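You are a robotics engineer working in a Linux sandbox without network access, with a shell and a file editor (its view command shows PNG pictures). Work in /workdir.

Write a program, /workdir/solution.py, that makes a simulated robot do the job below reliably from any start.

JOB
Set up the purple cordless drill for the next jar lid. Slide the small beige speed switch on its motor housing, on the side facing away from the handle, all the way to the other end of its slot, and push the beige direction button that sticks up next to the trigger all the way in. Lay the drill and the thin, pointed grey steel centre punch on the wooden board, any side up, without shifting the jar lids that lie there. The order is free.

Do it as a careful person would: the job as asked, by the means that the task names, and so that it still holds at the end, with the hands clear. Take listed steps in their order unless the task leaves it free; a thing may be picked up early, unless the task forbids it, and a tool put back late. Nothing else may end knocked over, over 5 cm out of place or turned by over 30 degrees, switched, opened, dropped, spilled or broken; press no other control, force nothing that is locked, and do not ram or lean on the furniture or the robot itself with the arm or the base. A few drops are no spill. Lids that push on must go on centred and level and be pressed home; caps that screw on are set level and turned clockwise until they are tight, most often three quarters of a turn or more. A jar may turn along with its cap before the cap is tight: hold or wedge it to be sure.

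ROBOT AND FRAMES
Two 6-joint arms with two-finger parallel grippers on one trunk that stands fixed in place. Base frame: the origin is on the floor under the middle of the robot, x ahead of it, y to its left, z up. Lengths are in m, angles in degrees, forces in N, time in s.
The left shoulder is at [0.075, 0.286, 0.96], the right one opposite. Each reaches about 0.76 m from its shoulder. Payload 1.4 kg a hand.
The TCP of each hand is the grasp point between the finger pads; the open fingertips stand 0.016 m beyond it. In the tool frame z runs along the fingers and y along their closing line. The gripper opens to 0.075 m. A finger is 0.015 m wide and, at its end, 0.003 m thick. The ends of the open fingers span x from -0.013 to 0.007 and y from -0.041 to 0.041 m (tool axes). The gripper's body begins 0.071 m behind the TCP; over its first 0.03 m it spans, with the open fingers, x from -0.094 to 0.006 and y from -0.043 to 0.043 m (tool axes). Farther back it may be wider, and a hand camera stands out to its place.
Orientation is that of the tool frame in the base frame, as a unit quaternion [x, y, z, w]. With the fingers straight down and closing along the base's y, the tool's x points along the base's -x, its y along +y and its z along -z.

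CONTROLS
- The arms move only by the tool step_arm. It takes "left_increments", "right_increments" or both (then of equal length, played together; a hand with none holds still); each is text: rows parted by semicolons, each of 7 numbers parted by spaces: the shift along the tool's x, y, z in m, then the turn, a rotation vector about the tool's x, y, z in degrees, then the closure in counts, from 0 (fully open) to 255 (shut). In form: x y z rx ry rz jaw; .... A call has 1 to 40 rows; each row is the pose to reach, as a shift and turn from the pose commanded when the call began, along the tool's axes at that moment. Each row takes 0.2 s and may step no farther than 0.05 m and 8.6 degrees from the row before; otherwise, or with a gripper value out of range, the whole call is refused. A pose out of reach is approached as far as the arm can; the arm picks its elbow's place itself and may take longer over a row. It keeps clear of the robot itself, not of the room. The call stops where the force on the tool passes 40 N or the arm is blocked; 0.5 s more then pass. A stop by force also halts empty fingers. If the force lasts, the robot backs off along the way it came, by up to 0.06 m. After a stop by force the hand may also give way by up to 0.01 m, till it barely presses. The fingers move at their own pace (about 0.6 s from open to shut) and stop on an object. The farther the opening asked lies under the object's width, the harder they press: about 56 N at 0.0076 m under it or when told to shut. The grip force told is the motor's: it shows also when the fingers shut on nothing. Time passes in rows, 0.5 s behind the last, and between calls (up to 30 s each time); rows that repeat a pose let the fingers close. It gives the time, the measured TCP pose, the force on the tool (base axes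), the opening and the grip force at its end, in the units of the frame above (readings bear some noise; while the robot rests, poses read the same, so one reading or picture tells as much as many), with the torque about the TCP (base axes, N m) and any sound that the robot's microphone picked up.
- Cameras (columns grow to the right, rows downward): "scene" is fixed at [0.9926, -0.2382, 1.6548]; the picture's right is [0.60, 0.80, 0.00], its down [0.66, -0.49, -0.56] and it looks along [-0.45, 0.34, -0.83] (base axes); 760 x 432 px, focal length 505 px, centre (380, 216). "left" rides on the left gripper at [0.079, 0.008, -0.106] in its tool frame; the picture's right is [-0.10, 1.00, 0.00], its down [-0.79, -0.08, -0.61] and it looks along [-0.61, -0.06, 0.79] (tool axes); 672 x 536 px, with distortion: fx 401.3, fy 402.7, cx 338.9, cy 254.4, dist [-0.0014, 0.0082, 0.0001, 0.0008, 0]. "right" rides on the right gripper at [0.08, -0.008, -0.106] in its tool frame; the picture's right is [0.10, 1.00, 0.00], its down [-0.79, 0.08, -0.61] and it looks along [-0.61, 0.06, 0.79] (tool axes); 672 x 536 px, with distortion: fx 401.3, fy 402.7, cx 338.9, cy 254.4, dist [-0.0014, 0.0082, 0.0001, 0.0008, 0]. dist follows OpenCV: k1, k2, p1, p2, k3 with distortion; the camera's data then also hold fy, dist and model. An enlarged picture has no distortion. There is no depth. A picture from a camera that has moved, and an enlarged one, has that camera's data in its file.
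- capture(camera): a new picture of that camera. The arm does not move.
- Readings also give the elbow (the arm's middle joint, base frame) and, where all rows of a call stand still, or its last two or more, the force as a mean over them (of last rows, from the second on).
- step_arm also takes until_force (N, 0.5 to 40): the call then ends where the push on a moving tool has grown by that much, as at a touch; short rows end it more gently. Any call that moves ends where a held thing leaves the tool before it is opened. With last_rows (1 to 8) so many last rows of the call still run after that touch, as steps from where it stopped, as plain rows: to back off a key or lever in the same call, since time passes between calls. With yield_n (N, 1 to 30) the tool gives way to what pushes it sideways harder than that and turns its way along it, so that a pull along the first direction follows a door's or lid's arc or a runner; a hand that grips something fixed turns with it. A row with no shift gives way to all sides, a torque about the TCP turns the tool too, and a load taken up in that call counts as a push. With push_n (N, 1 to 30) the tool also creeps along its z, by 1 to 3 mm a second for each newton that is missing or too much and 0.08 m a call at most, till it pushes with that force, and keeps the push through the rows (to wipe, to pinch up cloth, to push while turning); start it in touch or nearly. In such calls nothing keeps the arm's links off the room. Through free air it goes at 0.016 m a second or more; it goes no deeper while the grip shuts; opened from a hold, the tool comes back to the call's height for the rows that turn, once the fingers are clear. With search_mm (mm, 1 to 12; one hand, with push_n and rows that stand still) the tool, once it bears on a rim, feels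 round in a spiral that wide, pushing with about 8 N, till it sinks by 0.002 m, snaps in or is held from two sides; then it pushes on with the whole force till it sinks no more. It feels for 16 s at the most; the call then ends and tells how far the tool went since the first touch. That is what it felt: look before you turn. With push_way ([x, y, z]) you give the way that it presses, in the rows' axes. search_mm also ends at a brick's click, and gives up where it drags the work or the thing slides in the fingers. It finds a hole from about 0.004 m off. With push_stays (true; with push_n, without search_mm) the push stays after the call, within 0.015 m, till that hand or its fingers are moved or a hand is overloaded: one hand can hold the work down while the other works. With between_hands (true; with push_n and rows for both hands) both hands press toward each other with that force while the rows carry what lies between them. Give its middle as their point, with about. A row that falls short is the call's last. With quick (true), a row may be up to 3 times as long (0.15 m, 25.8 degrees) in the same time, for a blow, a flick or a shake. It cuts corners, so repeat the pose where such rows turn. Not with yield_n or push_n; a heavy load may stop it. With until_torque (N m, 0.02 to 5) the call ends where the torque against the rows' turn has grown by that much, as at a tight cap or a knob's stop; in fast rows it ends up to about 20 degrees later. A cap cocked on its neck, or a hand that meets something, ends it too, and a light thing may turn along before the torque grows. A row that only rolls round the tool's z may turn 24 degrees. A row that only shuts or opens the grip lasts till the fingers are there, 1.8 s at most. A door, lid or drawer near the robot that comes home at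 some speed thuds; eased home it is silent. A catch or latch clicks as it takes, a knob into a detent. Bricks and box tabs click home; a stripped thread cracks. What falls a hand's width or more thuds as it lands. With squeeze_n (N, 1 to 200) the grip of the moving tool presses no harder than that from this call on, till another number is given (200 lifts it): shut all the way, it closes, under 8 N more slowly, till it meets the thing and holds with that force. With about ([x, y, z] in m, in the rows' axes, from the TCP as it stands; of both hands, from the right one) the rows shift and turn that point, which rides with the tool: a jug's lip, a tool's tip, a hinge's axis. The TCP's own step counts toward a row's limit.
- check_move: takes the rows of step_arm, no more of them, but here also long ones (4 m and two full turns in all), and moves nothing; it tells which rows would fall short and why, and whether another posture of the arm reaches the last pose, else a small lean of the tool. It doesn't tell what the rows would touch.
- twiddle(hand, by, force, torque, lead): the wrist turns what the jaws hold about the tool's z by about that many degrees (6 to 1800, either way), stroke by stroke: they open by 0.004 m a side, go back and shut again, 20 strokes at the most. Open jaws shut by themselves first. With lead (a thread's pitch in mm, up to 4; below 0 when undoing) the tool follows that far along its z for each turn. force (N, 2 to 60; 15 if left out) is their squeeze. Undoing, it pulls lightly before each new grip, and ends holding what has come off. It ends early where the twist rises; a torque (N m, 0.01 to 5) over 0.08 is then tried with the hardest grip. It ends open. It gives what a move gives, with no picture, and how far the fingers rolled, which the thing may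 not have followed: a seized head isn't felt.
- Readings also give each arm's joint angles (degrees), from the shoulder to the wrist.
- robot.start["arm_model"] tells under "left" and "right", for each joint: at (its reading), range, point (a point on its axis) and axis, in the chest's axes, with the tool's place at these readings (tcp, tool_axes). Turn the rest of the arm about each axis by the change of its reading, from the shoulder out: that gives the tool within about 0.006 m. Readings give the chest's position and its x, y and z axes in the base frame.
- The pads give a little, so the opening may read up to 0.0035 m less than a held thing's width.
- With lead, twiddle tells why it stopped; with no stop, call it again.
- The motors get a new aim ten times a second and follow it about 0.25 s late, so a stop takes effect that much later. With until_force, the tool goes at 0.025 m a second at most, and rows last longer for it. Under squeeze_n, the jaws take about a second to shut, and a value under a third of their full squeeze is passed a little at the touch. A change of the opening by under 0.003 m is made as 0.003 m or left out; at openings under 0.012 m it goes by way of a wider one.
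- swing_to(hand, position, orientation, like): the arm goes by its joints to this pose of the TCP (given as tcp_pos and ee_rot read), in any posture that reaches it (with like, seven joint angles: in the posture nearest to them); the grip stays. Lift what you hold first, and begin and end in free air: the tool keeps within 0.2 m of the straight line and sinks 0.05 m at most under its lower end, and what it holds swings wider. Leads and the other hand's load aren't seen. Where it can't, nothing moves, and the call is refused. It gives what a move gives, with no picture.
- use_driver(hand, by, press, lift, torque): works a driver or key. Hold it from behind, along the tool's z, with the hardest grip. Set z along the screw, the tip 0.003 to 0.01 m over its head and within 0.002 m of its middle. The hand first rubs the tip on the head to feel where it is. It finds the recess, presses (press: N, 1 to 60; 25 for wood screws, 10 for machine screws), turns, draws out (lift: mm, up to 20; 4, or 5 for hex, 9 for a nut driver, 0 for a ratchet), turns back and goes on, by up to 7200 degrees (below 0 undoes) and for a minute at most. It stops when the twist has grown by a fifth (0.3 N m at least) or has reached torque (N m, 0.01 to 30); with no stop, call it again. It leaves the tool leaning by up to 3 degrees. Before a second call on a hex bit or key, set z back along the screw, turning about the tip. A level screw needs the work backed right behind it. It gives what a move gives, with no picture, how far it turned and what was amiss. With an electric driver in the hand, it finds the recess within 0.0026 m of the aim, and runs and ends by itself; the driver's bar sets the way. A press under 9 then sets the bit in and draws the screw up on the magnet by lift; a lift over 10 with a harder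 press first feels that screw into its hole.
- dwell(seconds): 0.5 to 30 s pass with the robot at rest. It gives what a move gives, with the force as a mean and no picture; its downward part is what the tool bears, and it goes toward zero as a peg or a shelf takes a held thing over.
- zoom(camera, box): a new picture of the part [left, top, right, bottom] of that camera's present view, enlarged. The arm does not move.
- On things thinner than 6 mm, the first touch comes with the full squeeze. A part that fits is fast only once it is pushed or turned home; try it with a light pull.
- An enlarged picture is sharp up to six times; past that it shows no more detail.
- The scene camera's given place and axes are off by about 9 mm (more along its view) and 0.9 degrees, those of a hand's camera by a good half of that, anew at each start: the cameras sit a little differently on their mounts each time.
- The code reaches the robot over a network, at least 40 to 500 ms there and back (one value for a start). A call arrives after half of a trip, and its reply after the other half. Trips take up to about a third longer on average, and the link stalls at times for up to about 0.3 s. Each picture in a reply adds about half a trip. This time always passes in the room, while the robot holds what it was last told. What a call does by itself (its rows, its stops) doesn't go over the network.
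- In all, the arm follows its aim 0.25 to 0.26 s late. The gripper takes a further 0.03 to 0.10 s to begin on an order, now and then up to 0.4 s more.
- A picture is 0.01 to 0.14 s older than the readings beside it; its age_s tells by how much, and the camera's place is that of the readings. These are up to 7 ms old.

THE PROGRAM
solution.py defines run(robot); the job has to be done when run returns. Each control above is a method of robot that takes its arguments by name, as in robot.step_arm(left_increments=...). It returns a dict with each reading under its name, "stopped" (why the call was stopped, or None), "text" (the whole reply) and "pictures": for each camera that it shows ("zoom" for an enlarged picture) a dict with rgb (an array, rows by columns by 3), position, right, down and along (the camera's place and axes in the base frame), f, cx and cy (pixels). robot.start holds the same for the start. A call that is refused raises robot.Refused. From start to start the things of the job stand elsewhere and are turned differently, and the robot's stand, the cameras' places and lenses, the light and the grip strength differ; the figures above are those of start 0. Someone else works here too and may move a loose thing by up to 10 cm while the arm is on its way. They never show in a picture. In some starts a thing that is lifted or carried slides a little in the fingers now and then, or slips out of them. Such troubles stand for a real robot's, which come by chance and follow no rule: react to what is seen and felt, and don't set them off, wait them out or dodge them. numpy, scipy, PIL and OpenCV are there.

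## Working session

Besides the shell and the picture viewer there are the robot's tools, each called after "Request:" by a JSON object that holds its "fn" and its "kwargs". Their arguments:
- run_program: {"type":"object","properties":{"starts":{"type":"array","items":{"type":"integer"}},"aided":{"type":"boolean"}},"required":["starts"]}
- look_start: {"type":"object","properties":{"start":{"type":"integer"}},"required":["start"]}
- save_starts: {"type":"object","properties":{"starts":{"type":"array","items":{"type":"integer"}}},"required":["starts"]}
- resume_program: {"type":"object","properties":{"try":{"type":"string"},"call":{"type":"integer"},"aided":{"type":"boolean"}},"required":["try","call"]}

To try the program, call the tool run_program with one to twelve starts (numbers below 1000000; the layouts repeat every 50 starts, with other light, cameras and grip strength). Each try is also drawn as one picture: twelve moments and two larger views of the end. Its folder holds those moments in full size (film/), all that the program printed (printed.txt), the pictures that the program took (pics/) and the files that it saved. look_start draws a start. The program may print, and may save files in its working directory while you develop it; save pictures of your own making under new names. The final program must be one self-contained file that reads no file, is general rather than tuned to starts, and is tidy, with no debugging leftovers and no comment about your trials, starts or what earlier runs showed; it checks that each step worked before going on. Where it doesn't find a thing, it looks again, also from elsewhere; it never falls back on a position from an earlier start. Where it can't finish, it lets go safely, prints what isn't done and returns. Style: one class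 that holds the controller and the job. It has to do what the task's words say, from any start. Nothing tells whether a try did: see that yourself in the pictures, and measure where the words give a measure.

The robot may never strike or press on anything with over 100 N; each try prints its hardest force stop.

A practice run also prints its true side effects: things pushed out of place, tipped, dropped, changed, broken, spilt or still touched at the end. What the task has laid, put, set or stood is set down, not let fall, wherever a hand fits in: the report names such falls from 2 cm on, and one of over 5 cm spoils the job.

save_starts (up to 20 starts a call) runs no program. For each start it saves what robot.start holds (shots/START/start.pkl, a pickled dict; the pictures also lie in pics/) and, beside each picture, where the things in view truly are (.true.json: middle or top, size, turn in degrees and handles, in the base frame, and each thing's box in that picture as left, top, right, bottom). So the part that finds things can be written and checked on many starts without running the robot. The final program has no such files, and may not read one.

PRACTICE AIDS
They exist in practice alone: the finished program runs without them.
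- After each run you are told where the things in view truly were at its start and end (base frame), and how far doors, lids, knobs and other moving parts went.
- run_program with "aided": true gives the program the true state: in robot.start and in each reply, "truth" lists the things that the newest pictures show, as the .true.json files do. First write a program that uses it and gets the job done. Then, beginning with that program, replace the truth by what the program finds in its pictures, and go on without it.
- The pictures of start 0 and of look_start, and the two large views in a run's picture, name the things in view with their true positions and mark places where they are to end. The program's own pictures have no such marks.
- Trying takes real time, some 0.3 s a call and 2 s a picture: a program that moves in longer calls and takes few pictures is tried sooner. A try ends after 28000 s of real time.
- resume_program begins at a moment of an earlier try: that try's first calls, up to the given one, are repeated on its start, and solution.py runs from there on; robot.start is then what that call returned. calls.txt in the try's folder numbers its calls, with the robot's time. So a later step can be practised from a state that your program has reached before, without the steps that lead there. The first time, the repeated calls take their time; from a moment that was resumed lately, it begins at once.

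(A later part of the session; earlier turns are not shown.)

View /workdir/view/a.png

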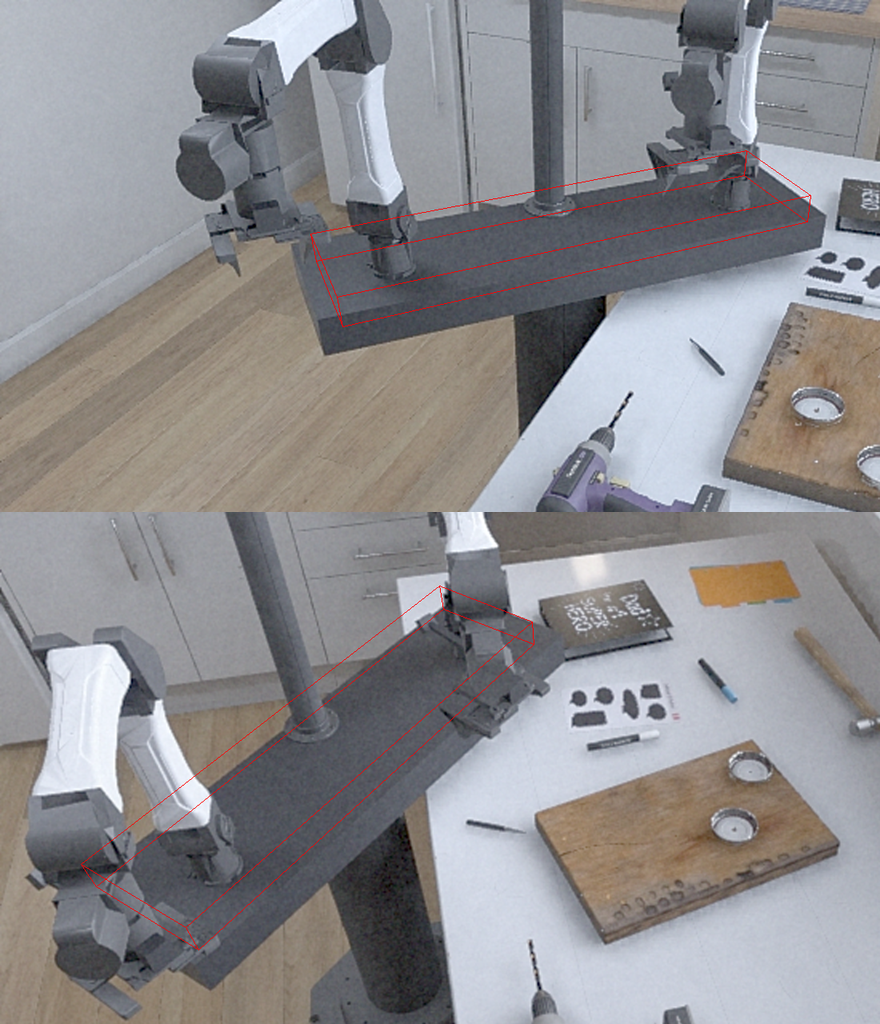

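```bash
cd /workdir; ls; ls dev; wc -l dev/*.py; cat dev/mk.sh
```

```text
dev
pics
runs
shots
solution.py
start0
view
base.py
e1.py
e2.py
e3.py
e4.py
e5.py
fpar.json
kin.py
lab.py
mk.sh
model.py
mont.py
par.json
t1.py
t2.py
t3.py
t4.py
t5.py
tab.py
tab2.py
vis.py
vw.py
   58 dev/base.py
   20 dev/e1.py
   19 dev/e2.py
   23 dev/e3.py
   19 dev/e4.py
   20 dev/e5.py
   37 dev/kin.py
   44 dev/lab.py
   43 dev/model.py
   13 dev/mont.py
   24 dev/t1.py
   37 dev/t2.py
   13 dev/t3.py
   54 dev/t4.py
   12 dev/t5.py
   19 dev/tab.py
   16 dev/tab2.py
  155 dev/vis.py
   21 dev/vw.py
  647 total
#!/bin/bash
cd /workdir/dev
(cat base.py vis.py; grep -v '^from vis' model.py; echo "PAR=$(python3 -c "import json;print({k:round(v,2) for k,v in json.load(open('par.json')).items()})")"; cat lab.py $1) > ../solution.py
```

```bash
cd /workdir/dev; cat base.py vis.py model.py par.json
```

```text
import numpy as np, pickle, cv2
from scipy.spatial.transform import Rotation as Rot
np.set_printoptions(precision=4,suppress=True,linewidth=160)
def rot(axis,deg): return Rot.from_rotvec(np.asarray(axis,float)*np.radians(deg)).as_matrix()
X,Y,Z=np.eye(3)
DOWN=np.diag([-1.,1.,-1.])
def tool(heading,tilt,roll=0,side=0):
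    """fingers lean by tilt from straight down toward heading; roll about the fingers"""
    return rot(Z,heading)@rot(Y,-tilt)@rot(X,side)@DOWN@rot(Z,roll)
BASE={'left':np.array([0.06,0.3,0.96]),'right':np.array([0.06,-0.3,0.96])}
def ik(hand,p,R):
    W=p-0.0439*R[:,0]-0.1663*R[:,2]-BASE[hand]
    h=np.arctan2(W[1],W[0]); r=np.hypot(W[0],W[1])-0.02
    L=rot(Z,-np.degrees(h))@R; z=L[:,2]
    yaw=np.degrees(np.arcsin(np.clip(z[1],-1,1))); pitch=np.arctan2(-z[2],z[0])
    a=r-0.074*np.cos(pitch); b=W[2]+0.074*np.sin(pitch)
    d=np.hypot(a,b); l1,l2=0.264,0.2522
    c=(d*d-l1*l1-l2*l2)/(2*l1*l2)
    if abs(c)>1: return None
    e=np.arccos(c); q2=np.degrees(np.arctan2(a,b)-np.arctan2(l2*np.sin(e),l1+l2*np.cos(e)))
    q3=np.degrees(e)+13.76; q4=np.degrees(pitch)-(q2+q3-90)
    M=rot(Z,-yaw)@rot(Y,-np.degrees(pitch))@L
    roll=np.degrees(np.arctan2(M[1,0],-M[2,0]))
    return np.array([np.degrees(h),q2,q3,q4,yaw,roll,d])
def ok(q): return q is not None and abs(q[3])<87 and abs(q[4])<87 and abs(q[5])<117 and q[2]<174 and q[1]<117
class Ctl:
    def __init__(s,robot):
        s.r=robot; s.last=robot.start; s.jaw={'left':0,'right':0}; s.n=0; s.log=[]
    def pose(s,h):
        return np.array(s.last[h+'_tcp_pos']),Rot.from_quat(s.last[h+'_ee_rot']).as_matrix()
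    def keep(s,o,tag):
        s.last=o if 'left_tcp_pos' in o else s.last
        s.log.append((tag,o)); return o
    def save(s,name='log.pkl'):
        pickle.dump([(t,dict(o)) for t,o in s.log],open(name,'wb'))
    def show(s,h,tag=''):
        o=s.last
        print(tag,'t',o['t'],h,o[h+'_tcp_pos'],'F',o[h+'_force'],'M',o[h+'_moment'],'w',o[h+'_width'],o[h+'_grip_force'],'q',o[h+'_joint angles'],o.get('stopped'),list(o.get('pictures',{})))
    def swing(s,h,p,R):
        o=s.r.swing_to(hand=h,position=[float(v) for v in p],orientation=[float(v) for v in Rot.from_matrix(R).as_quat()])
        return s.keep(o,'swing')
    def rows(s,h,dp,dr,jaw=None,step=0.03,astep=6,hold=0,**kw):
        if jaw is not None: s.jaw[h]=jaw
        n=int(max(1,np.ceil(np.linalg.norm(dp)/step),np.ceil(np.linalg.norm(dr)/astep)))
        fr=[(i+1)/n for i in range(n)]+[1]*hold
        txt=';'.join(' '.join(f'{v:.5f}' for v in np.r_[np.array(dp)*f,np.array(dr)*f])+f' {int(s.jaw[h])}' for f in fr)
        return s.keep(s.r.step_arm(**{h+'_increments':txt},**kw),'step')
    def goto(s,h,p,R=None,**kw):
        p0,R0=s.pose(h)
        dr=np.zeros(3) if R is None else np.degrees(Rot.from_matrix(R0.T@R).as_rotvec())
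        return s.rows(h,R0.T@(np.array(p)-p0),dr,**kw)
    def cap(s,cam,tag='cap'): return s.keep(s.r.capture(camera=cam),tag)
    def zoom(s,cam,box,tag='zoom'): return s.keep(s.r.zoom(camera=cam,box=[int(round(b)) for b in box]),tag)
def proj(pic,P):
    d=np.asarray(P)-pic['position']; z=d@pic['along']
    return np.stack([pic['cx']+pic['f']*(d@pic['right'])/z,pic['cy']+pic.get('fy',pic['f'])*(d@pic['down'])/z],-1)
def truthof(o):
    return {t['name']:t for t in o.get('truth',[])}
import numpy as np, cv2
from scipy.spatial import ConvexHull
from scipy.spatial.transform import Rotation as Rot
X,Y,Z=np.eye(3)
def rot(axis,deg): return Rot.from_rotvec(np.asarray(axis,float)*np.radians(deg)).as_matrix()
def unit(v): return v/np.maximum(np.linalg.norm(v,axis=-1,keepdims=True),1e-12)
class Pose:
    def __init__(s,p=(0,0,0),R=np.eye(3)): s.p=np.array(p,float); s.R=np.array(R,float)
    def __call__(s,pts): return np.asarray(pts)@s.R.T+s.p
    def __matmul__(s,o): return Pose(s(o.p),s.R@o.R)
    def inv(s): return Pose(-s.R.T@s.p,s.R.T)
    @property
    def yaw(s): return float(np.degrees(np.arctan2(s.R[1,0],s.R[0,0])))
def flat(x,y,z,yaw): return Pose((x,y,z),rot(Z,yaw))
# colour classes: log brightness, purple, warmth
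TINT=dict(table=(0,0,0),purple=(-1.0,0.6,-0.3),black=(-1.5,0,0),grey=(-0.45,0,0.1),beige=(-0.2,-0.2,0.6),wood=(-0.8,-0.1,1.0),steel=(-1.0,0,0))
class Solid:
    def __init__(s,pts,tint,name='',floor=-1):
        s.floor=floor
        h=ConvexHull(np.asarray(pts,float)/1000); s.tint=np.array(TINT[tint],float); s.name=name; s.kind=tint
        s.pts=h.points[h.vertices]; s.faces=h.equations
        s.planes=np.unique(np.round(h.equations,6),axis=0)
        f,k=np.nonzero(h.neighbors>np.arange(len(h.neighbors))[:,None])
        s.pair=np.c_[f,h.neighbors[f,k]]
        s.ends=h.points[np.c_[h.simplices[f,(k+1)%3],h.simplices[f,(k+2)%3]]]
    def outline(s,eye,step):
        front=s.faces[:,:3]@eye+s.faces[:,3]>0
        sel=front[s.pair[:,0]]!=front[s.pair[:,1]]
        a,b=s.ends[sel,0],s.ends[sel,1]
        L=np.linalg.norm(b-a,axis=1); cum=np.cumsum(L)
        at=np.arange(step/2,cum[-1],step); i=np.searchsorted(cum,at)
        P=b[i]+(a[i]-b[i])*((cum[i]-at)/L[i])[:,None]
        N=unit(np.cross(b[i]-a[i],P-eye))
        N*=np.sign(np.einsum('ij,ij->i',N,P-s.pts.mean(0)))[:,None]
        m=P[:,2]>s.floor
        return P[m],N[m]
    def hit(s,eye,P):
        num=-(s.planes[:,:3]@eye+s.planes[:,3]); den=(P-eye)@s.planes[:,:3].T
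        t=num/np.where(np.abs(den)<1e-12,1e-12,den)
        tin=np.where(den<0,t,-np.inf).max(1); tout=np.where(den>=0,t,np.inf).min(1)
        return np.where(tin<tout,tin,np.inf)
    def dist(s,P): return (P@s.planes[:,:3].T+s.planes[:,3]).max(-1)
def lathe(prof,y=0,z=0,n=24):
    a=np.arange(n)*2*np.pi/n
    return [(x,y+r*np.cos(t),z+r*np.sin(t)) for x,r in prof for t in a]
def block(x,y,z,r=0):
    out=[]
    dirs=[unit(np.array(d,float)) for d in [(1,0,0),(0,1,0),(0,0,1),(1,1,0),(1,0,1),(0,1,1),(1,1,1)]] if r else [np.zeros(3)]
    for i in (0,1):
        for j in (0,1):
            for k in (0,1):
                sg=np.array([i,j,k])*2-1
                out+=[np.array([x[i],y[j],z[k]])-sg*r+sg*r*d for d in dirs]
    return out
def oval(secs,n=20):
    a=np.arange(n)*2*np.pi/n
    return [((x0+x1)/2+(x1-x0)/2*np.cos(t),y,h*np.sin(t)) for y,x0,x1,h in secs for t in a]
class View:
    def __init__(s,pic,shift=np.zeros(3)):
        s.rgb=pic['rgb']; s.eye=np.array(pic['position'],float)+shift
        s.A=Rot.from_matrix(np.array([pic['right'],pic['down'],pic['along']],float)).as_matrix()
        s.f=np.array([pic['f'],pic.get('fy',pic['f'])]); s.c=np.array([pic['cx'],pic['cy']])-0.5
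        s.dist=pic.get('dist'); s.h,s.w=s.rgb.shape[:2]
        s.blocked=np.zeros((s.h,s.w),np.uint8); s._feat={}
    def project(s,P):
        q=(np.asarray(P)-s.eye)@s.A.T; u=q[...,:2]/np.maximum(q[...,2:],1e-3)
        if s.dist is not None:
            k1,k2,p1,p2,k3=s.dist; x,y=u[...,0],u[...,1]; r=np.minimum(x*x+y*y,2)
            g=1+r*(k1+r*(k2+r*k3))
            u=np.stack([x*g+2*p1*x*y+p2*(r+2*x*x),y*g+2*p2*x*y+p1*(r+2*y*y)],-1)
        return u*s.f+s.c
    def ray(s,uv):
        u=(np.asarray(uv,float)-s.c)/s.f
        return np.concatenate([u,np.ones_like(u[...,:1])],-1)@s.A
    def ground(s,uv,z):
        d=s.ray(uv); return s.eye+d*((z-s.eye[2])/d[...,2:])
    def soft(s,blur):
        blur=round(blur*2)/2
        if blur not in s._feat:
            im=s.rgb.astype(np.float32)+14
            s._feat[blur]=cv2.GaussianBlur(im,(0,0),blur) if blur else im
        return s._feat[blur]
    def feat(s,blur): return (np.log(s.soft(blur))@MIX.T).astype(np.float32)
    def free(s,uv):
        i=np.round(uv).astype(int); ins=(i[...,0]>=0)&(i[...,0]<s.w)&(i[...,1]>=0)&(i[...,1]<s.h)
        return ins&(s.blocked[np.clip(i[...,1],0,s.h-1),np.clip(i[...,0],0,s.w-1)]==0)
def sample(img,uv):
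    uv=uv.astype(np.float32)
    return cv2.remap(img,uv[...,0],uv[...,1],cv2.INTER_LINEAR,borderMode=cv2.BORDER_REPLICATE)
GAIN=np.array([1.0,1.5,1.2])
MIX=np.array([[1/3,1/3,1/3],[1,-2,1],[1,0,-1]],np.float32)
def contour(parts,eye,step,back):
    Ps,Ns,own=[],[],[]
    for k,s in enumerate(parts):
        P,N=s.outline(eye,step); Ps.append(P);Ns.append(N);own+=[k]*len(P)
    P,N,own=np.vstack(Ps),np.vstack(Ns),np.array(own)
    tin=np.array([s.hit(eye,P-0.0005*N) for s in parts]); tout=np.array([s.hit(eye,P+0.0005*N) for s in parts])
    reach=np.linalg.norm(P-eye,axis=1)
    keep=(tin.argmin(0)==own)&np.isfinite(tin.min(0))&((tout.min(0)-1)*reach>-0.004)
    tints=np.array([s.tint for s in parts])
    outer=np.where(np.isfinite(tout.min(0))[:,None],tints[tout.argmin(0)],back)
    diff=(outer-tints[own])*GAIN
    keep&=np.linalg.norm(diff,axis=1)>0.2
    return P[keep],N[keep],unit(diff[keep]),own[keep]
def edges(view,P,N,E,span):
    """offset (m along N) and strength of the best edge near each point"""
    uv=view.project(P); d=(view.project(P+1e-3*N)-uv)*1e3
    scale=np.median(np.linalg.norm(d,axis=1))
    pitch=max(span/14,0.5/scale); n=max(int(span/pitch),4)
    s=np.arange(-n-1,n+2)*pitch
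    Q=uv[:,None]+d[:,None]*s[None,:,None]
    prof=sample(view.soft(max(0.5,0.8*pitch*scale)),Q)
    level=cv2.GaussianBlur(prof,(25,1),5,borderType=cv2.BORDER_REPLICATE)*0.5+0.5*prof.mean(1,keepdims=True)
    g=np.einsum('ijk,ik->ij',(prof[:,2:]-prof[:,:-2])/level[:,1:-1],(E*GAIN)@MIX); s=s[1:-1]
    k=np.clip((g*np.exp(-0.5*(s/(n*pitch))**2*1.5)).argmax(1),1,len(s)-2); i=np.arange(len(P))
    a,b,c=g[i,k-1],g[i,k],g[i,k+1]
    peak=(b>=a)&(b>=c)&(b>0)
    off=s[k]+pitch*np.where(peak,0.5*(a-c)/np.minimum(a-2*b+c,-1e-9),0)
    seen=view.free(Q[:,0])&view.free(Q[:,-1])
    return off,np.where(peak&seen,b,0),seen
def fit(view,parts,pose,spans=(8,8,5,5,3,3,2,1.5,1,1),back='table',step=0.002,stiff=(0.05,0.05,0.02,0.06,0.06,0.5),info=None):
    p0=pose; prior=np.diag(1/np.array(stiff)**2)
    for span in spans:
        span=span/1000
        P,N,E,own=contour(parts,pose.inv()(view.eye),step,TINT[back])
        P,N=pose(P),N@pose.R.T
        if len(P)<10: return pose,0,0
        off,st,seen=edges(view,P,N,E,span)
        w0=np.clip(st/0.15,0,1)
        J=np.c_[N,np.cross(P-pose.p,N)]
        x0=np.r_[pose.p-p0.p,Rot.from_matrix(pose.R@p0.R.T).as_rotvec()]
        x=np.zeros(6); px=np.linalg.norm(pose.p-view.eye)/view.f[0]
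        for c in (1.0,0.6,0.4,0.3):
            sig=max(span*c,0.8*px)
            w=w0*np.exp(-0.5*((off-J@x)/sig)**2)/(3*sig)**2
            x=np.linalg.solve(J.T@(J*w[:,None])+prior,J.T@(w*off)-prior@x0)
        pose=Pose(pose.p+x[:3],Rot.from_rotvec(x[3:]).as_matrix()@pose.R)
    res=off-J@x
    good=(np.abs(res)<max(0.0005,px))&(st>0.05)
    if info is not None: info.update(P=P,N=N,off=off,st=st,seen=seen,good=good,own=own,res=res,H=J.T@(J*w[:,None])+prior)
    return pose,good.sum()/max(seen.sum(),1),seen.mean()
def search(view,parts,guesses,radius,grain,back='table',step=0.008):
    """best shift on the level for each guess, by the contrast across the outline"""
    n=int(radius/grain); g=np.arange(-n,n+1)*grain
    shifts=np.stack(np.meshgrid(g,g,[0.]),-1).reshape(-1,3); out=[]
    for pose in guesses:
        P,N,E,own=contour(parts,pose.inv()(view.eye),step,TINT[back])
        P,N=pose(P),N@pose.R.T
        F=view.feat(max(0.5,0.5*grain*view.f[0]/np.linalg.norm(pose.p-view.eye)))
        uv=view.project(P[None]+shifts[:,None]); d=view.project(P+0.8*grain*N)-view.project(P)
        c=np.einsum('ijk,jk->ij',sample(F,uv+d)-sample(F,uv-d),E*GAIN)
        seen=view.free(uv)
        sc=(np.clip(c,-0.3,0.5)*seen).sum(1)/np.maximum(seen.sum(1),0.7*len(P))
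        k=sc.argmax(); out.append((sc[k],Pose(pose.p+shifts[k],pose.R)))
    return sorted(out,key=lambda t:-t[0])
from vis import *
PAR=dict(ya=60.5,xr=-68.5,rr=12,xr1=-65,rr1=20,xr2=-56,rr2=26,xc=-45,rc=28.5,xm=-10,rm=28.7,xm2=33,rm2=27.5,xf=50,rf=25,xg=66,rg=24,xg2=73,rg2=19.5,
 rk=17.5,xk=102,xk2=107,rk2=15.5,xn=119,rn=8,xb=212,rb=4,
 px0=-48,px1=45,pw=12.5,pz=33,pr=3,pz0=22,uz0=14,
 hy0=17,hy1=-20,hy2=-62,ha0=-20,ha1=-31,ha2=-40,hb0=17,hb1=14,hb2=10,hz=16,
 fx0=-44,fx1=9,fy=-66,fz=22,bx0=-48.5,bx1=35.5,by1=-90,by0=-120,bz=33,br=4,by00=-126,
 tx0=21,tx1=33,ty0=-1,ty1=23,tz=8,ux=6.4,uy=29,uw=6,uh=4,uz=26,sx=14.1,sw=8.5,sy=93,sz=7,ry=97,rw=2,rz=7)
def drill(d,slide=0,push=0):
    g=type('P',(),d); ya=g.ya
    return [Solid(lathe([(g.xr,g.rr),(g.xr1,g.rr1),(g.xr2,g.rr2),(g.xc,g.rc)],ya),'black','cap'),
      Solid(lathe([(g.xc,g.rc),(g.xm,g.rm),(g.xm2,g.rm2),(g.xf,g.rf)],ya),'purple','motor'),
      Solid(lathe([(g.xf,g.rf),(g.xg,g.rg),(g.xg2,g.rg2)],ya),'grey','collar'),
      Solid(lathe([(g.xg2,g.rk),(g.xk,g.rk),(g.xk2,g.rk2)],ya,n=16),'black','chuck'),
      Solid(lathe([(g.xk2,g.rk2),(g.xn,g.rn)],ya,n=16),'steel','nose'),
      Solid(lathe([(g.xn,g.rb),(g.xb,g.rb)],ya,n=8),'black','bit'),
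      Solid(block((g.px0,g.px1),(ya-g.pw,ya+g.pw),(g.pz0,g.pz),g.pr),'black','pad'),
      Solid(block((g.px0,g.px1),(ya-g.pw,ya+g.pw),(-g.pz,-g.pz0),g.pr),'black','pad2'),
      Solid(oval([(g.hy0,g.ha0,g.hb0,g.hz),(g.hy1,g.ha1,g.hb1,g.hz+1),(g.hy2,g.ha2,g.hb2,g.hz)]),'purple','handle'),
      Solid(oval([(g.hy0,g.ha0,g.hb0,g.hz),(40,-22,24,g.hz+1)]),'purple','neck'),
      Solid(block((g.fx0,g.fx1),(g.by1,g.fy),(-g.fz,g.fz),2),'purple','foot'),
      Solid(block((g.bx0,g.bx1),(g.by0-3,g.by1),(-g.bz,g.bz),g.br),'black','battery'),
      Solid(block((g.bx0-.5,g.bx1+.5),(g.by00,g.by0),(-g.bz-.3,g.bz+.3),2),'grey','sole'),
      Solid(block((g.tx0,g.tx1),(g.ty0,g.ty1),(-g.tz,g.tz),1.5),'beige','trigger'),
      Solid(block((g.ux-g.uw,g.ux+g.uw),(g.uy-g.uh,g.uy+g.uh),(g.uz0,g.uz-push),1.5),'beige','button'),
      Solid(block((g.sx-slide-g.sw,g.sx-slide+g.sw),(86.5,g.sy),(-g.sz,g.sz),1),'beige','plate'),
      Solid(block((g.sx-slide-g.rw,g.sx-slide+g.rw),(88,g.ry),(-g.rz,g.rz),1),'beige','rib')]
def finger(side,half):
    pts=[(6,0,16),(-6,0,16),(6,2,16),(-6,2,16),(6,7.2,-12),(-31,7.2,-12),(-31,0,-12),(6,25,-55),(-70,25,-55),(6,26,-69),(-94,26,-69),(-94,0,-69),(6,0,-69),(-92,26,-55),(-92,0,-55)]
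    return np.array([(x,side*(y+half*1000),z) for x,y,z in pts])/1000
def mask_hand(view,tool,width,grow=0.025):
    rail=np.array(block((-94,12),(-48,48),(-85,-67)))/1000
    for pts in (finger(1,width/2),finger(-1,width/2),rail):
        cv2.fillConvexPoly(view.blocked,cv2.convexHull(np.clip(view.project(tool(pts)),-2e4,2e4).astype(np.int32)),1)
    k=int(grow*view.f[0]); view.blocked=(cv2.distanceTransform(1-view.blocked,cv2.DIST_L2,3)<k).astype(np.uint8)
def overlay(view,info,scale=1):
    im=(255*(view.rgb/255.)**0.7).astype(np.uint8)
    im[view.blocked>0]//=2
    im=cv2.resize(im,None,fx=scale,fy=scale,interpolation=cv2.INTER_CUBIC)
    uv=(view.project(info['P'])+0.5)*scale-0.5
    for u,g,s in zip(uv,info['good'],info['seen']):
        if s: cv2.circle(im,(int(round(u[0])),int(round(u[1]))),1,(0,255,0) if g else (255,0,0),-1)
    return im
def toolpose(o,h): return Pose(o[h+'_tcp_pos'],Rot.from_quat(o[h+'_ee_rot']).as_matrix())
{"ya": 60.5, "xr": -67.09335467818218, "rr": 19.443811626229092, "xr1": -62.45842373317724, "rr1": 25.051391858535595, "xr2": -57.248878651750594, "rr2": 26.878629120069352, "xc": -49.542007464322346, "rc": 28.364852937424708, "xm": -10.201147588688581, "rm": 28.163973706946248, "xm2": 33.64017562235811, "rm2": 27.686125719381298, "xf": 46.73469565477341, "rf": 24.911490063291346, "xg": 64.68472260983046, "rg": 24.170123903989776, "xg2": 69.72612071690793, "rg2": 20.878759287248332, "rk": 17.21765374127522, "xk": 96.06766672120283, "xk2": 100.17261533647525, "rk2": 15.96783399636982, "xn": 114.21844535470129, "rn": 11.464997164048148, "xb": 209.4631922584242, "rb": 3.570758161034628, "px0": -46.83289636349249, "px1": 41.26055609670873, "pw": 11.967170285470571, "pz": 32.71749719484938, "pr": 3, "pz0": 23.10876565186585, "uz0": 14.228074011373105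, "hy0": 14.256700232363755, "hy1": -20.40646989289889, "hy2": -62.28618412080872, "ha0": -20.89270715763695, "ha1": -30.131012234127102, "ha2": -43.75489144151483, "hb0": 13.609849567057129, "hb1": 13.225094222494766, "hb2": 5.562220801734716, "hz": 20.059425179411658, "fx0": -45.124372041008606, "fx1": 9.404291499698633, "fy": -65.66222149947455, "fz": 19.92652167933321, "bx0": -47.68586062946207, "bx1": 35.78100894435248, "by1": -91.291987741579, "by0": -121.50056272836227, "bz": 32.73273430430666, "br": 4, "by00": -124.55058061138826, "tx0": 19.484551599906837, "tx1": 31.88779921413374, "ty0": -1.5021849193391719, "ty1": 22.088611282158183, "tz": 6.885842682909283, "ux": 6.38976847910841, "uy": 28.862755635984627, "uw": 5.2657046408880905, "uh": 3.5580575673182855, "uz": 25.651037707743154, "sx": 14.196824763818777, "sw": 7.988504155673663, "sy": 92.09677380297818, "sz": 6.445014371115399, "ry": 95.07736953760396, "rw": 1.3713704000770603, "rz": 8.494879773303104}
```

```bash
cd /workdir/dev; cat lab.py e4.py e5.py vw.py tab.py mont.py
```

```text
def tips():
    pts=[(4.6,0,15.7),(-6.1,0,16),(5.5,0.8,16),(5.5,2.7,15.5),(-6.1,2.7,16),(6,0,-12),(6,7.15,-12),(-28.4,0,-12),(-28.4,7.15,-12)]
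    return [Solid([(x,s*(y+37.5),z) for x,y,z in pts],'black',floor=-0.009) for s in (-1,1)]
def search2(v,M,T):
    P,N,E,own=contour(M,T.inv()(v.eye),0.002,TINT['table']); P,N=T(P),N@T.R.T
    g=np.arange(-13,14)*0.001; S=np.stack(np.meshgrid(g,g,np.arange(-10,11)*0.002),-1).reshape(-1,3)@v.A
    F=v.feat(1.5)[...,0]; uv=v.project(P[None]+S[:,None]); d=v.project(P+0.001*N)-v.project(P)
    sc=np.clip(sample(F,uv+d)-sample(F,uv-d),-0.3,0.6).mean(1)
    return Pose(T.p+S[sc.argmax()],T.R)
def err(a,b):
    e=a.inv()@b; return np.round(e.p*1000,1),np.round(np.degrees(Rot.from_matrix(e.R).as_rotvec()),1)
class Lab(Ctl):
    def __init__(s,robot):
        super().__init__(robot); s.mount={'left':np.zeros(3),'right':np.zeros(3)}; s.M=drill(PAR); s.k=0; s.log.append(('start',robot.start))
    def T(s,h): return toolpose(s.last,h)
    def view(s,h,pic,mask=True):
        T=s.T(h); v=View(pic,-T.R@s.mount[h])
        if mask: mask_hand(v,T,s.last[h+'_width'],0.015)
        return v
    def calib(s,h):
        s.mount[h]=np.zeros(3); v=s.view(h,s.cap(h)['pictures'][h],False); T=s.T(h); M=tips(); info={}
        p,q,_=fit(v,M,search2(v,M,T),spans=(2,1.5,1,0.7,0.7),step=0.0007,stiff=(0.01,0.01,0.01,1e-5,1e-5,1e-5),info=info)
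        s.mount[h]=(T.inv()@p).p; print('mount',h,s.mount[h]*1000,q,np.median(info['st']))
    def look(s,h,D,wide=False,pic=None):
        v=s.view(h,pic or s.cap(h)['pictures'][h]); info={}
        if wide: D=search(v,s.M,[Pose(D.p+[0,0,dz],rot(Z,a)@D.R) for a in (-6,0,6) for dz in (-0.01,0,0.01)],0.03,0.004)[0][1]
        p,q,se=fit(v,s.M,D,spans=(6,5,4,3,2,1.5,1,1),info=info)
        cv2.imwrite(f'ov{s.k:02d}.png',overlay(v,info)[...,::-1]); s.k+=1
        print('look',s.k-1,h,p.p,round(p.yaw,1),'change',*err(D,p),'q',round(q,2),round(se,2),'tool in drill',(p.inv()@s.T(h)).p*1000); return p
    def servo(s,h,G,n=3,tol=0.0008,**kw):
        for i in range(n):
            s.goto(h,G.p,G.R,**kw); e=s.T(h).p-G.p; print('  servo',np.round(e*1000,1),err(G,s.T(h))[1],s.last[h+'_force'],s.last['stopped'],'REACH' if 'out of reach' in s.last['text'] else '')
            if np.linalg.norm(e)<tol: break
    def shift(s,h,d,**kw):
        return s.rows(h,s.T(h).R.T@np.asarray(d,float),np.zeros(3),**kw)
    def tr(s):
        T=truthof(s.cap('scene','scene'))
        print('TRUTH',[(k[6:],T[k].get('now',T[k].get('yaw')),T[k]['centre'],T[k].get('tilt'),T[k].get('foot_top_z')) for k in ('cordless drill','drill speed switch','drill direction switch','drill trigger') if k in T])
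def at(tip,R,point=(0,0,0.016)): return Pose(np.array(tip)-R@np.array(point),R)
def edge_pose(x,tilt,gap,along=0.012):
    """tool pose in the drill frame with the sloped finger edge `gap` off the housing"""
    R=tool(-90,tilt); n=R@unit(np.array([-28,0,22.3])); e=unit(np.array([-22.3,0,-28]))
    return at(np.array([x,0.0605,0])-n*(0.0283+gap),R,np.array([-0.0061,0,0.016])+along*e)
def brief(o): return [(k[6:12],v.get('now',v.get('yaw')),v['centre']) for k,v in truthof(o).items() if k in ('cordless drill','drill speed switch','drill direction switch','drill trigger')]
def run(robot):
    c=Lab(robot); h='right'
    T=truthof(robot.start); d=T['cordless drill']; D=flat(*d['centre'],d['yaw'])
    c.swing('left',(0.25,0.5,1.05),tool(30,10))
    c.swing(h,(0.33,-0.40,0.90),tool(0,0)); c.calib(h)
    R=tool(-90,35)
    G=D@at((0.030,0.092+0.02,0.07),R); c.swing(h,G.p,G.R); D=c.look(h,D,True)
    c.servo(h,D@at((0.032,0.092+0.015,0.03),R)); D=c.look(h,D)
    c.rows(h,[0,0,0],[0,0,0],jaw=255)
    c.servo(h,D@at((0.032,0.092+0.008,0.0),R),n=5); D=c.look(h,D)
    c.zoom(h,[200,120,480,340])
    for i in range(1):
        c.shift(h,D.R@[0,-0.02,0],step=0.002,until_force=4); c.show(h,'touch'); print(c.last['text'][:150]); D=c.look(h,D)
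    c.zoom(h,[200,120,480,340]); c.tr()
    c.shift(h,D.R@[0,0.001,0]); c.show(h,'back')
    for i in range(7):
        c.shift(h,D.R@[-0.004,0,0],step=0.002); c.show(h,'slide'); D=c.look(h,D); print([ (k,v.get('now'),v['centre'],v.get('yaw')) for k,v in truthof(c.last).items() if k in ('cordless drill','drill speed switch')])
    c.shift(h,D.R@[0,0.02,0.02]); c.rows(h,[0,0,0],[0,0,0],jaw=0); D=c.look(h,D); c.zoom(h,[200,80,480,300])
    c.tr(); c.save()
def run(robot):
    c=Lab(robot); h='right'
    T=truthof(robot.start); d=T['cordless drill']; D=flat(*d['centre'],d['yaw'])
    c.swing('left',(0.25,0.5,1.05),tool(30,10))
    c.swing(h,(0.33,-0.40,0.90),tool(0,0)); c.calib(h)
    G=D@Pose((0,0,0.06))@edge_pose(0.033,20,0.01); c.swing(h,G.p,G.R); D=c.look(h,D,True)
    c.rows(h,[0,0,0],[0,0,0],jaw=255)
    c.servo(h,D@edge_pose(0.033,20,0.008,0.016)); D=c.look(h,D)
    c.servo(h,D@edge_pose(0.033,20,0.001,0.016)); D=c.look(h,D); print(edge_pose(0.033,20,0.001,0.016).p)
    c.zoom(h,[200,120,480,340])
    for i in range(7):
        c.shift(h,D.R@[-0.004,0,0],step=0.002); c.show(h,'slide'); D=c.look(h,D); print(brief(c.last))
    c.shift(h,D.R@[0.003,0.01,0.01]); c.shift(h,D.R@[0,0.0,0.06]); D=c.look(h,D); c.zoom(h,[200,20,480,240])
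    R=tool(-90,10); B=np.array([0.0064,0.029,0.026])
    c.servo(h,D@at(B+[0,0,0.03],R)); D=c.look(h,D)
    c.servo(h,D@at(B+[0,0,0.005],R)); D=c.look(h,D)
    for i in range(7):
        c.shift(h,[0,0,-0.003],step=0.0015); c.show(h,'push'); D=c.look(h,D); print(brief(c.last))
    c.shift(h,[0,0,0.06]); D=c.look(h,D);c.zoom(h,[200,20,480,240])
    c.tr(); c.save()
from base import *
from mont import mont
def load(run):
    import glob
    return pickle.load(open(glob.glob(f'/workdir/runs/{run:03d}_*/log.pkl')[0],'rb'))
def gam(im,g=0.55): return (255*(im/255.)**g).astype(np.uint8)
def rectify(pic,o,yaw,z,xr,yr,res,grid=0.01):
    xs=np.arange(xr[0],xr[1],res); ys=np.arange(yr[1],yr[0],-res)
    gx,gy=np.meshgrid(xs,ys); P=np.stack([gx,gy,np.zeros_like(gx)+z],-1)@rot(Z,yaw).T+o
    uv=proj(pic,P).astype(np.float32)
    im=cv2.remap(gam(pic['rgb'],0.7),uv[...,0]-0.5,uv[...,1]-0.5,cv2.INTER_CUBIC)
    if grid:
        ov=im.copy()
        for x in np.arange(np.ceil(xr[0]/grid),xr[1]/grid):
            c=int(round((x*grid-xr[0])/res)); cv2.line(ov,(c,0),(c,9999),(255,0,0) if x%5==0 else (0,200,0),1)
            if x%2==0: cv2.putText(im,str(int(x*grid*1000)),(c+2,12),0,0.4,(255,255,0));cv2.putText(ov,str(int(x*grid*1000)),(c+2,12),0,0.4,(255,255,0))
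        for y in np.arange(np.ceil(yr[0]/grid),yr[1]/grid):
            c=int(round((yr[1]-y*grid)/res)); cv2.line(ov,(0,c),(9999,c),(255,0,0) if y%5==0 else (0,200,0),1)
            if y%2==0: cv2.putText(im,str(int(y*grid*1000)),(2,c-2),0,0.4,(255,0,0));cv2.putText(ov,str(int(y*grid*1000)),(2,c-2),0,0.4,(255,0,0))
        im=cv2.addWeighted(im,0.7,ov,0.3,0)
    return im
import json, pickle, numpy as np, glob
def truth(i):
    T={}
    for c in ['scene','left','right']:
        for t in json.load(open(f'/workdir/shots/{i}/pics/000_{c}.true.json'))['things']:
            T.setdefault(t['name'],t)
    return T
if __name__=='__main__':
    names=set()
    for i in range(35):
        T=truth(i); names|=set(T)
        s=pickle.load(open(f'/workdir/shots/{i}/start.pkl','rb'))
        e={'centre':None,'yaw':None,'size':None,'tilt':None,'now':None,'shut_open':None}
        d=T.get('cordless drill',e); p=T.get('centre punch',e); b=T.get('pine backing board',e)
        print(i,'drill',d['centre'],d['yaw'],d['tilt'],d['size'],'| punch',p['centre'],p['yaw'],'| board',b['centre'],b['yaw'],b['size'],'| sw',T.get('drill speed switch',e)['now'],T.get('drill direction switch',e)['now'])
    print(names)
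    for i in range(35):
        s=pickle.load(open(f'/workdir/shots/{i}/start.pkl','rb'))
        print(i,s['left_tcp_pos'],s['left_ee_rot'],s['right_tcp_pos'],s['right_ee_rot'],s['pictures']['scene']['position'],s['pictures']['scene']['f'],s['pictures']['right']['f'],s['chest position'])
import sys, numpy as np
from PIL import Image, ImageDraw
def mont(files, cols, out, scale=1.0, labels=None):
    ims=[Image.open(f).convert('RGB') if isinstance(f,str) else Image.fromarray(f) for f in files]
    ims=[i.resize((int(i.width*scale),int(i.height*scale)),Image.LANCZOS) for i in ims]
    w=max(i.width for i in ims); h=max(i.height for i in ims)
    rows=(len(ims)+cols-1)//cols
    M=Image.new('RGB',(w*cols,h*rows))
    d=ImageDraw.Draw(M)
    for k,i in enumerate(ims):
        M.paste(i,((k%cols)*w,(k//cols)*h))
        if labels: d.text(((k%cols)*w+3,(k//cols)*h+3),str(labels[k]),fill=(255,255,0))
    M.save(out)
```

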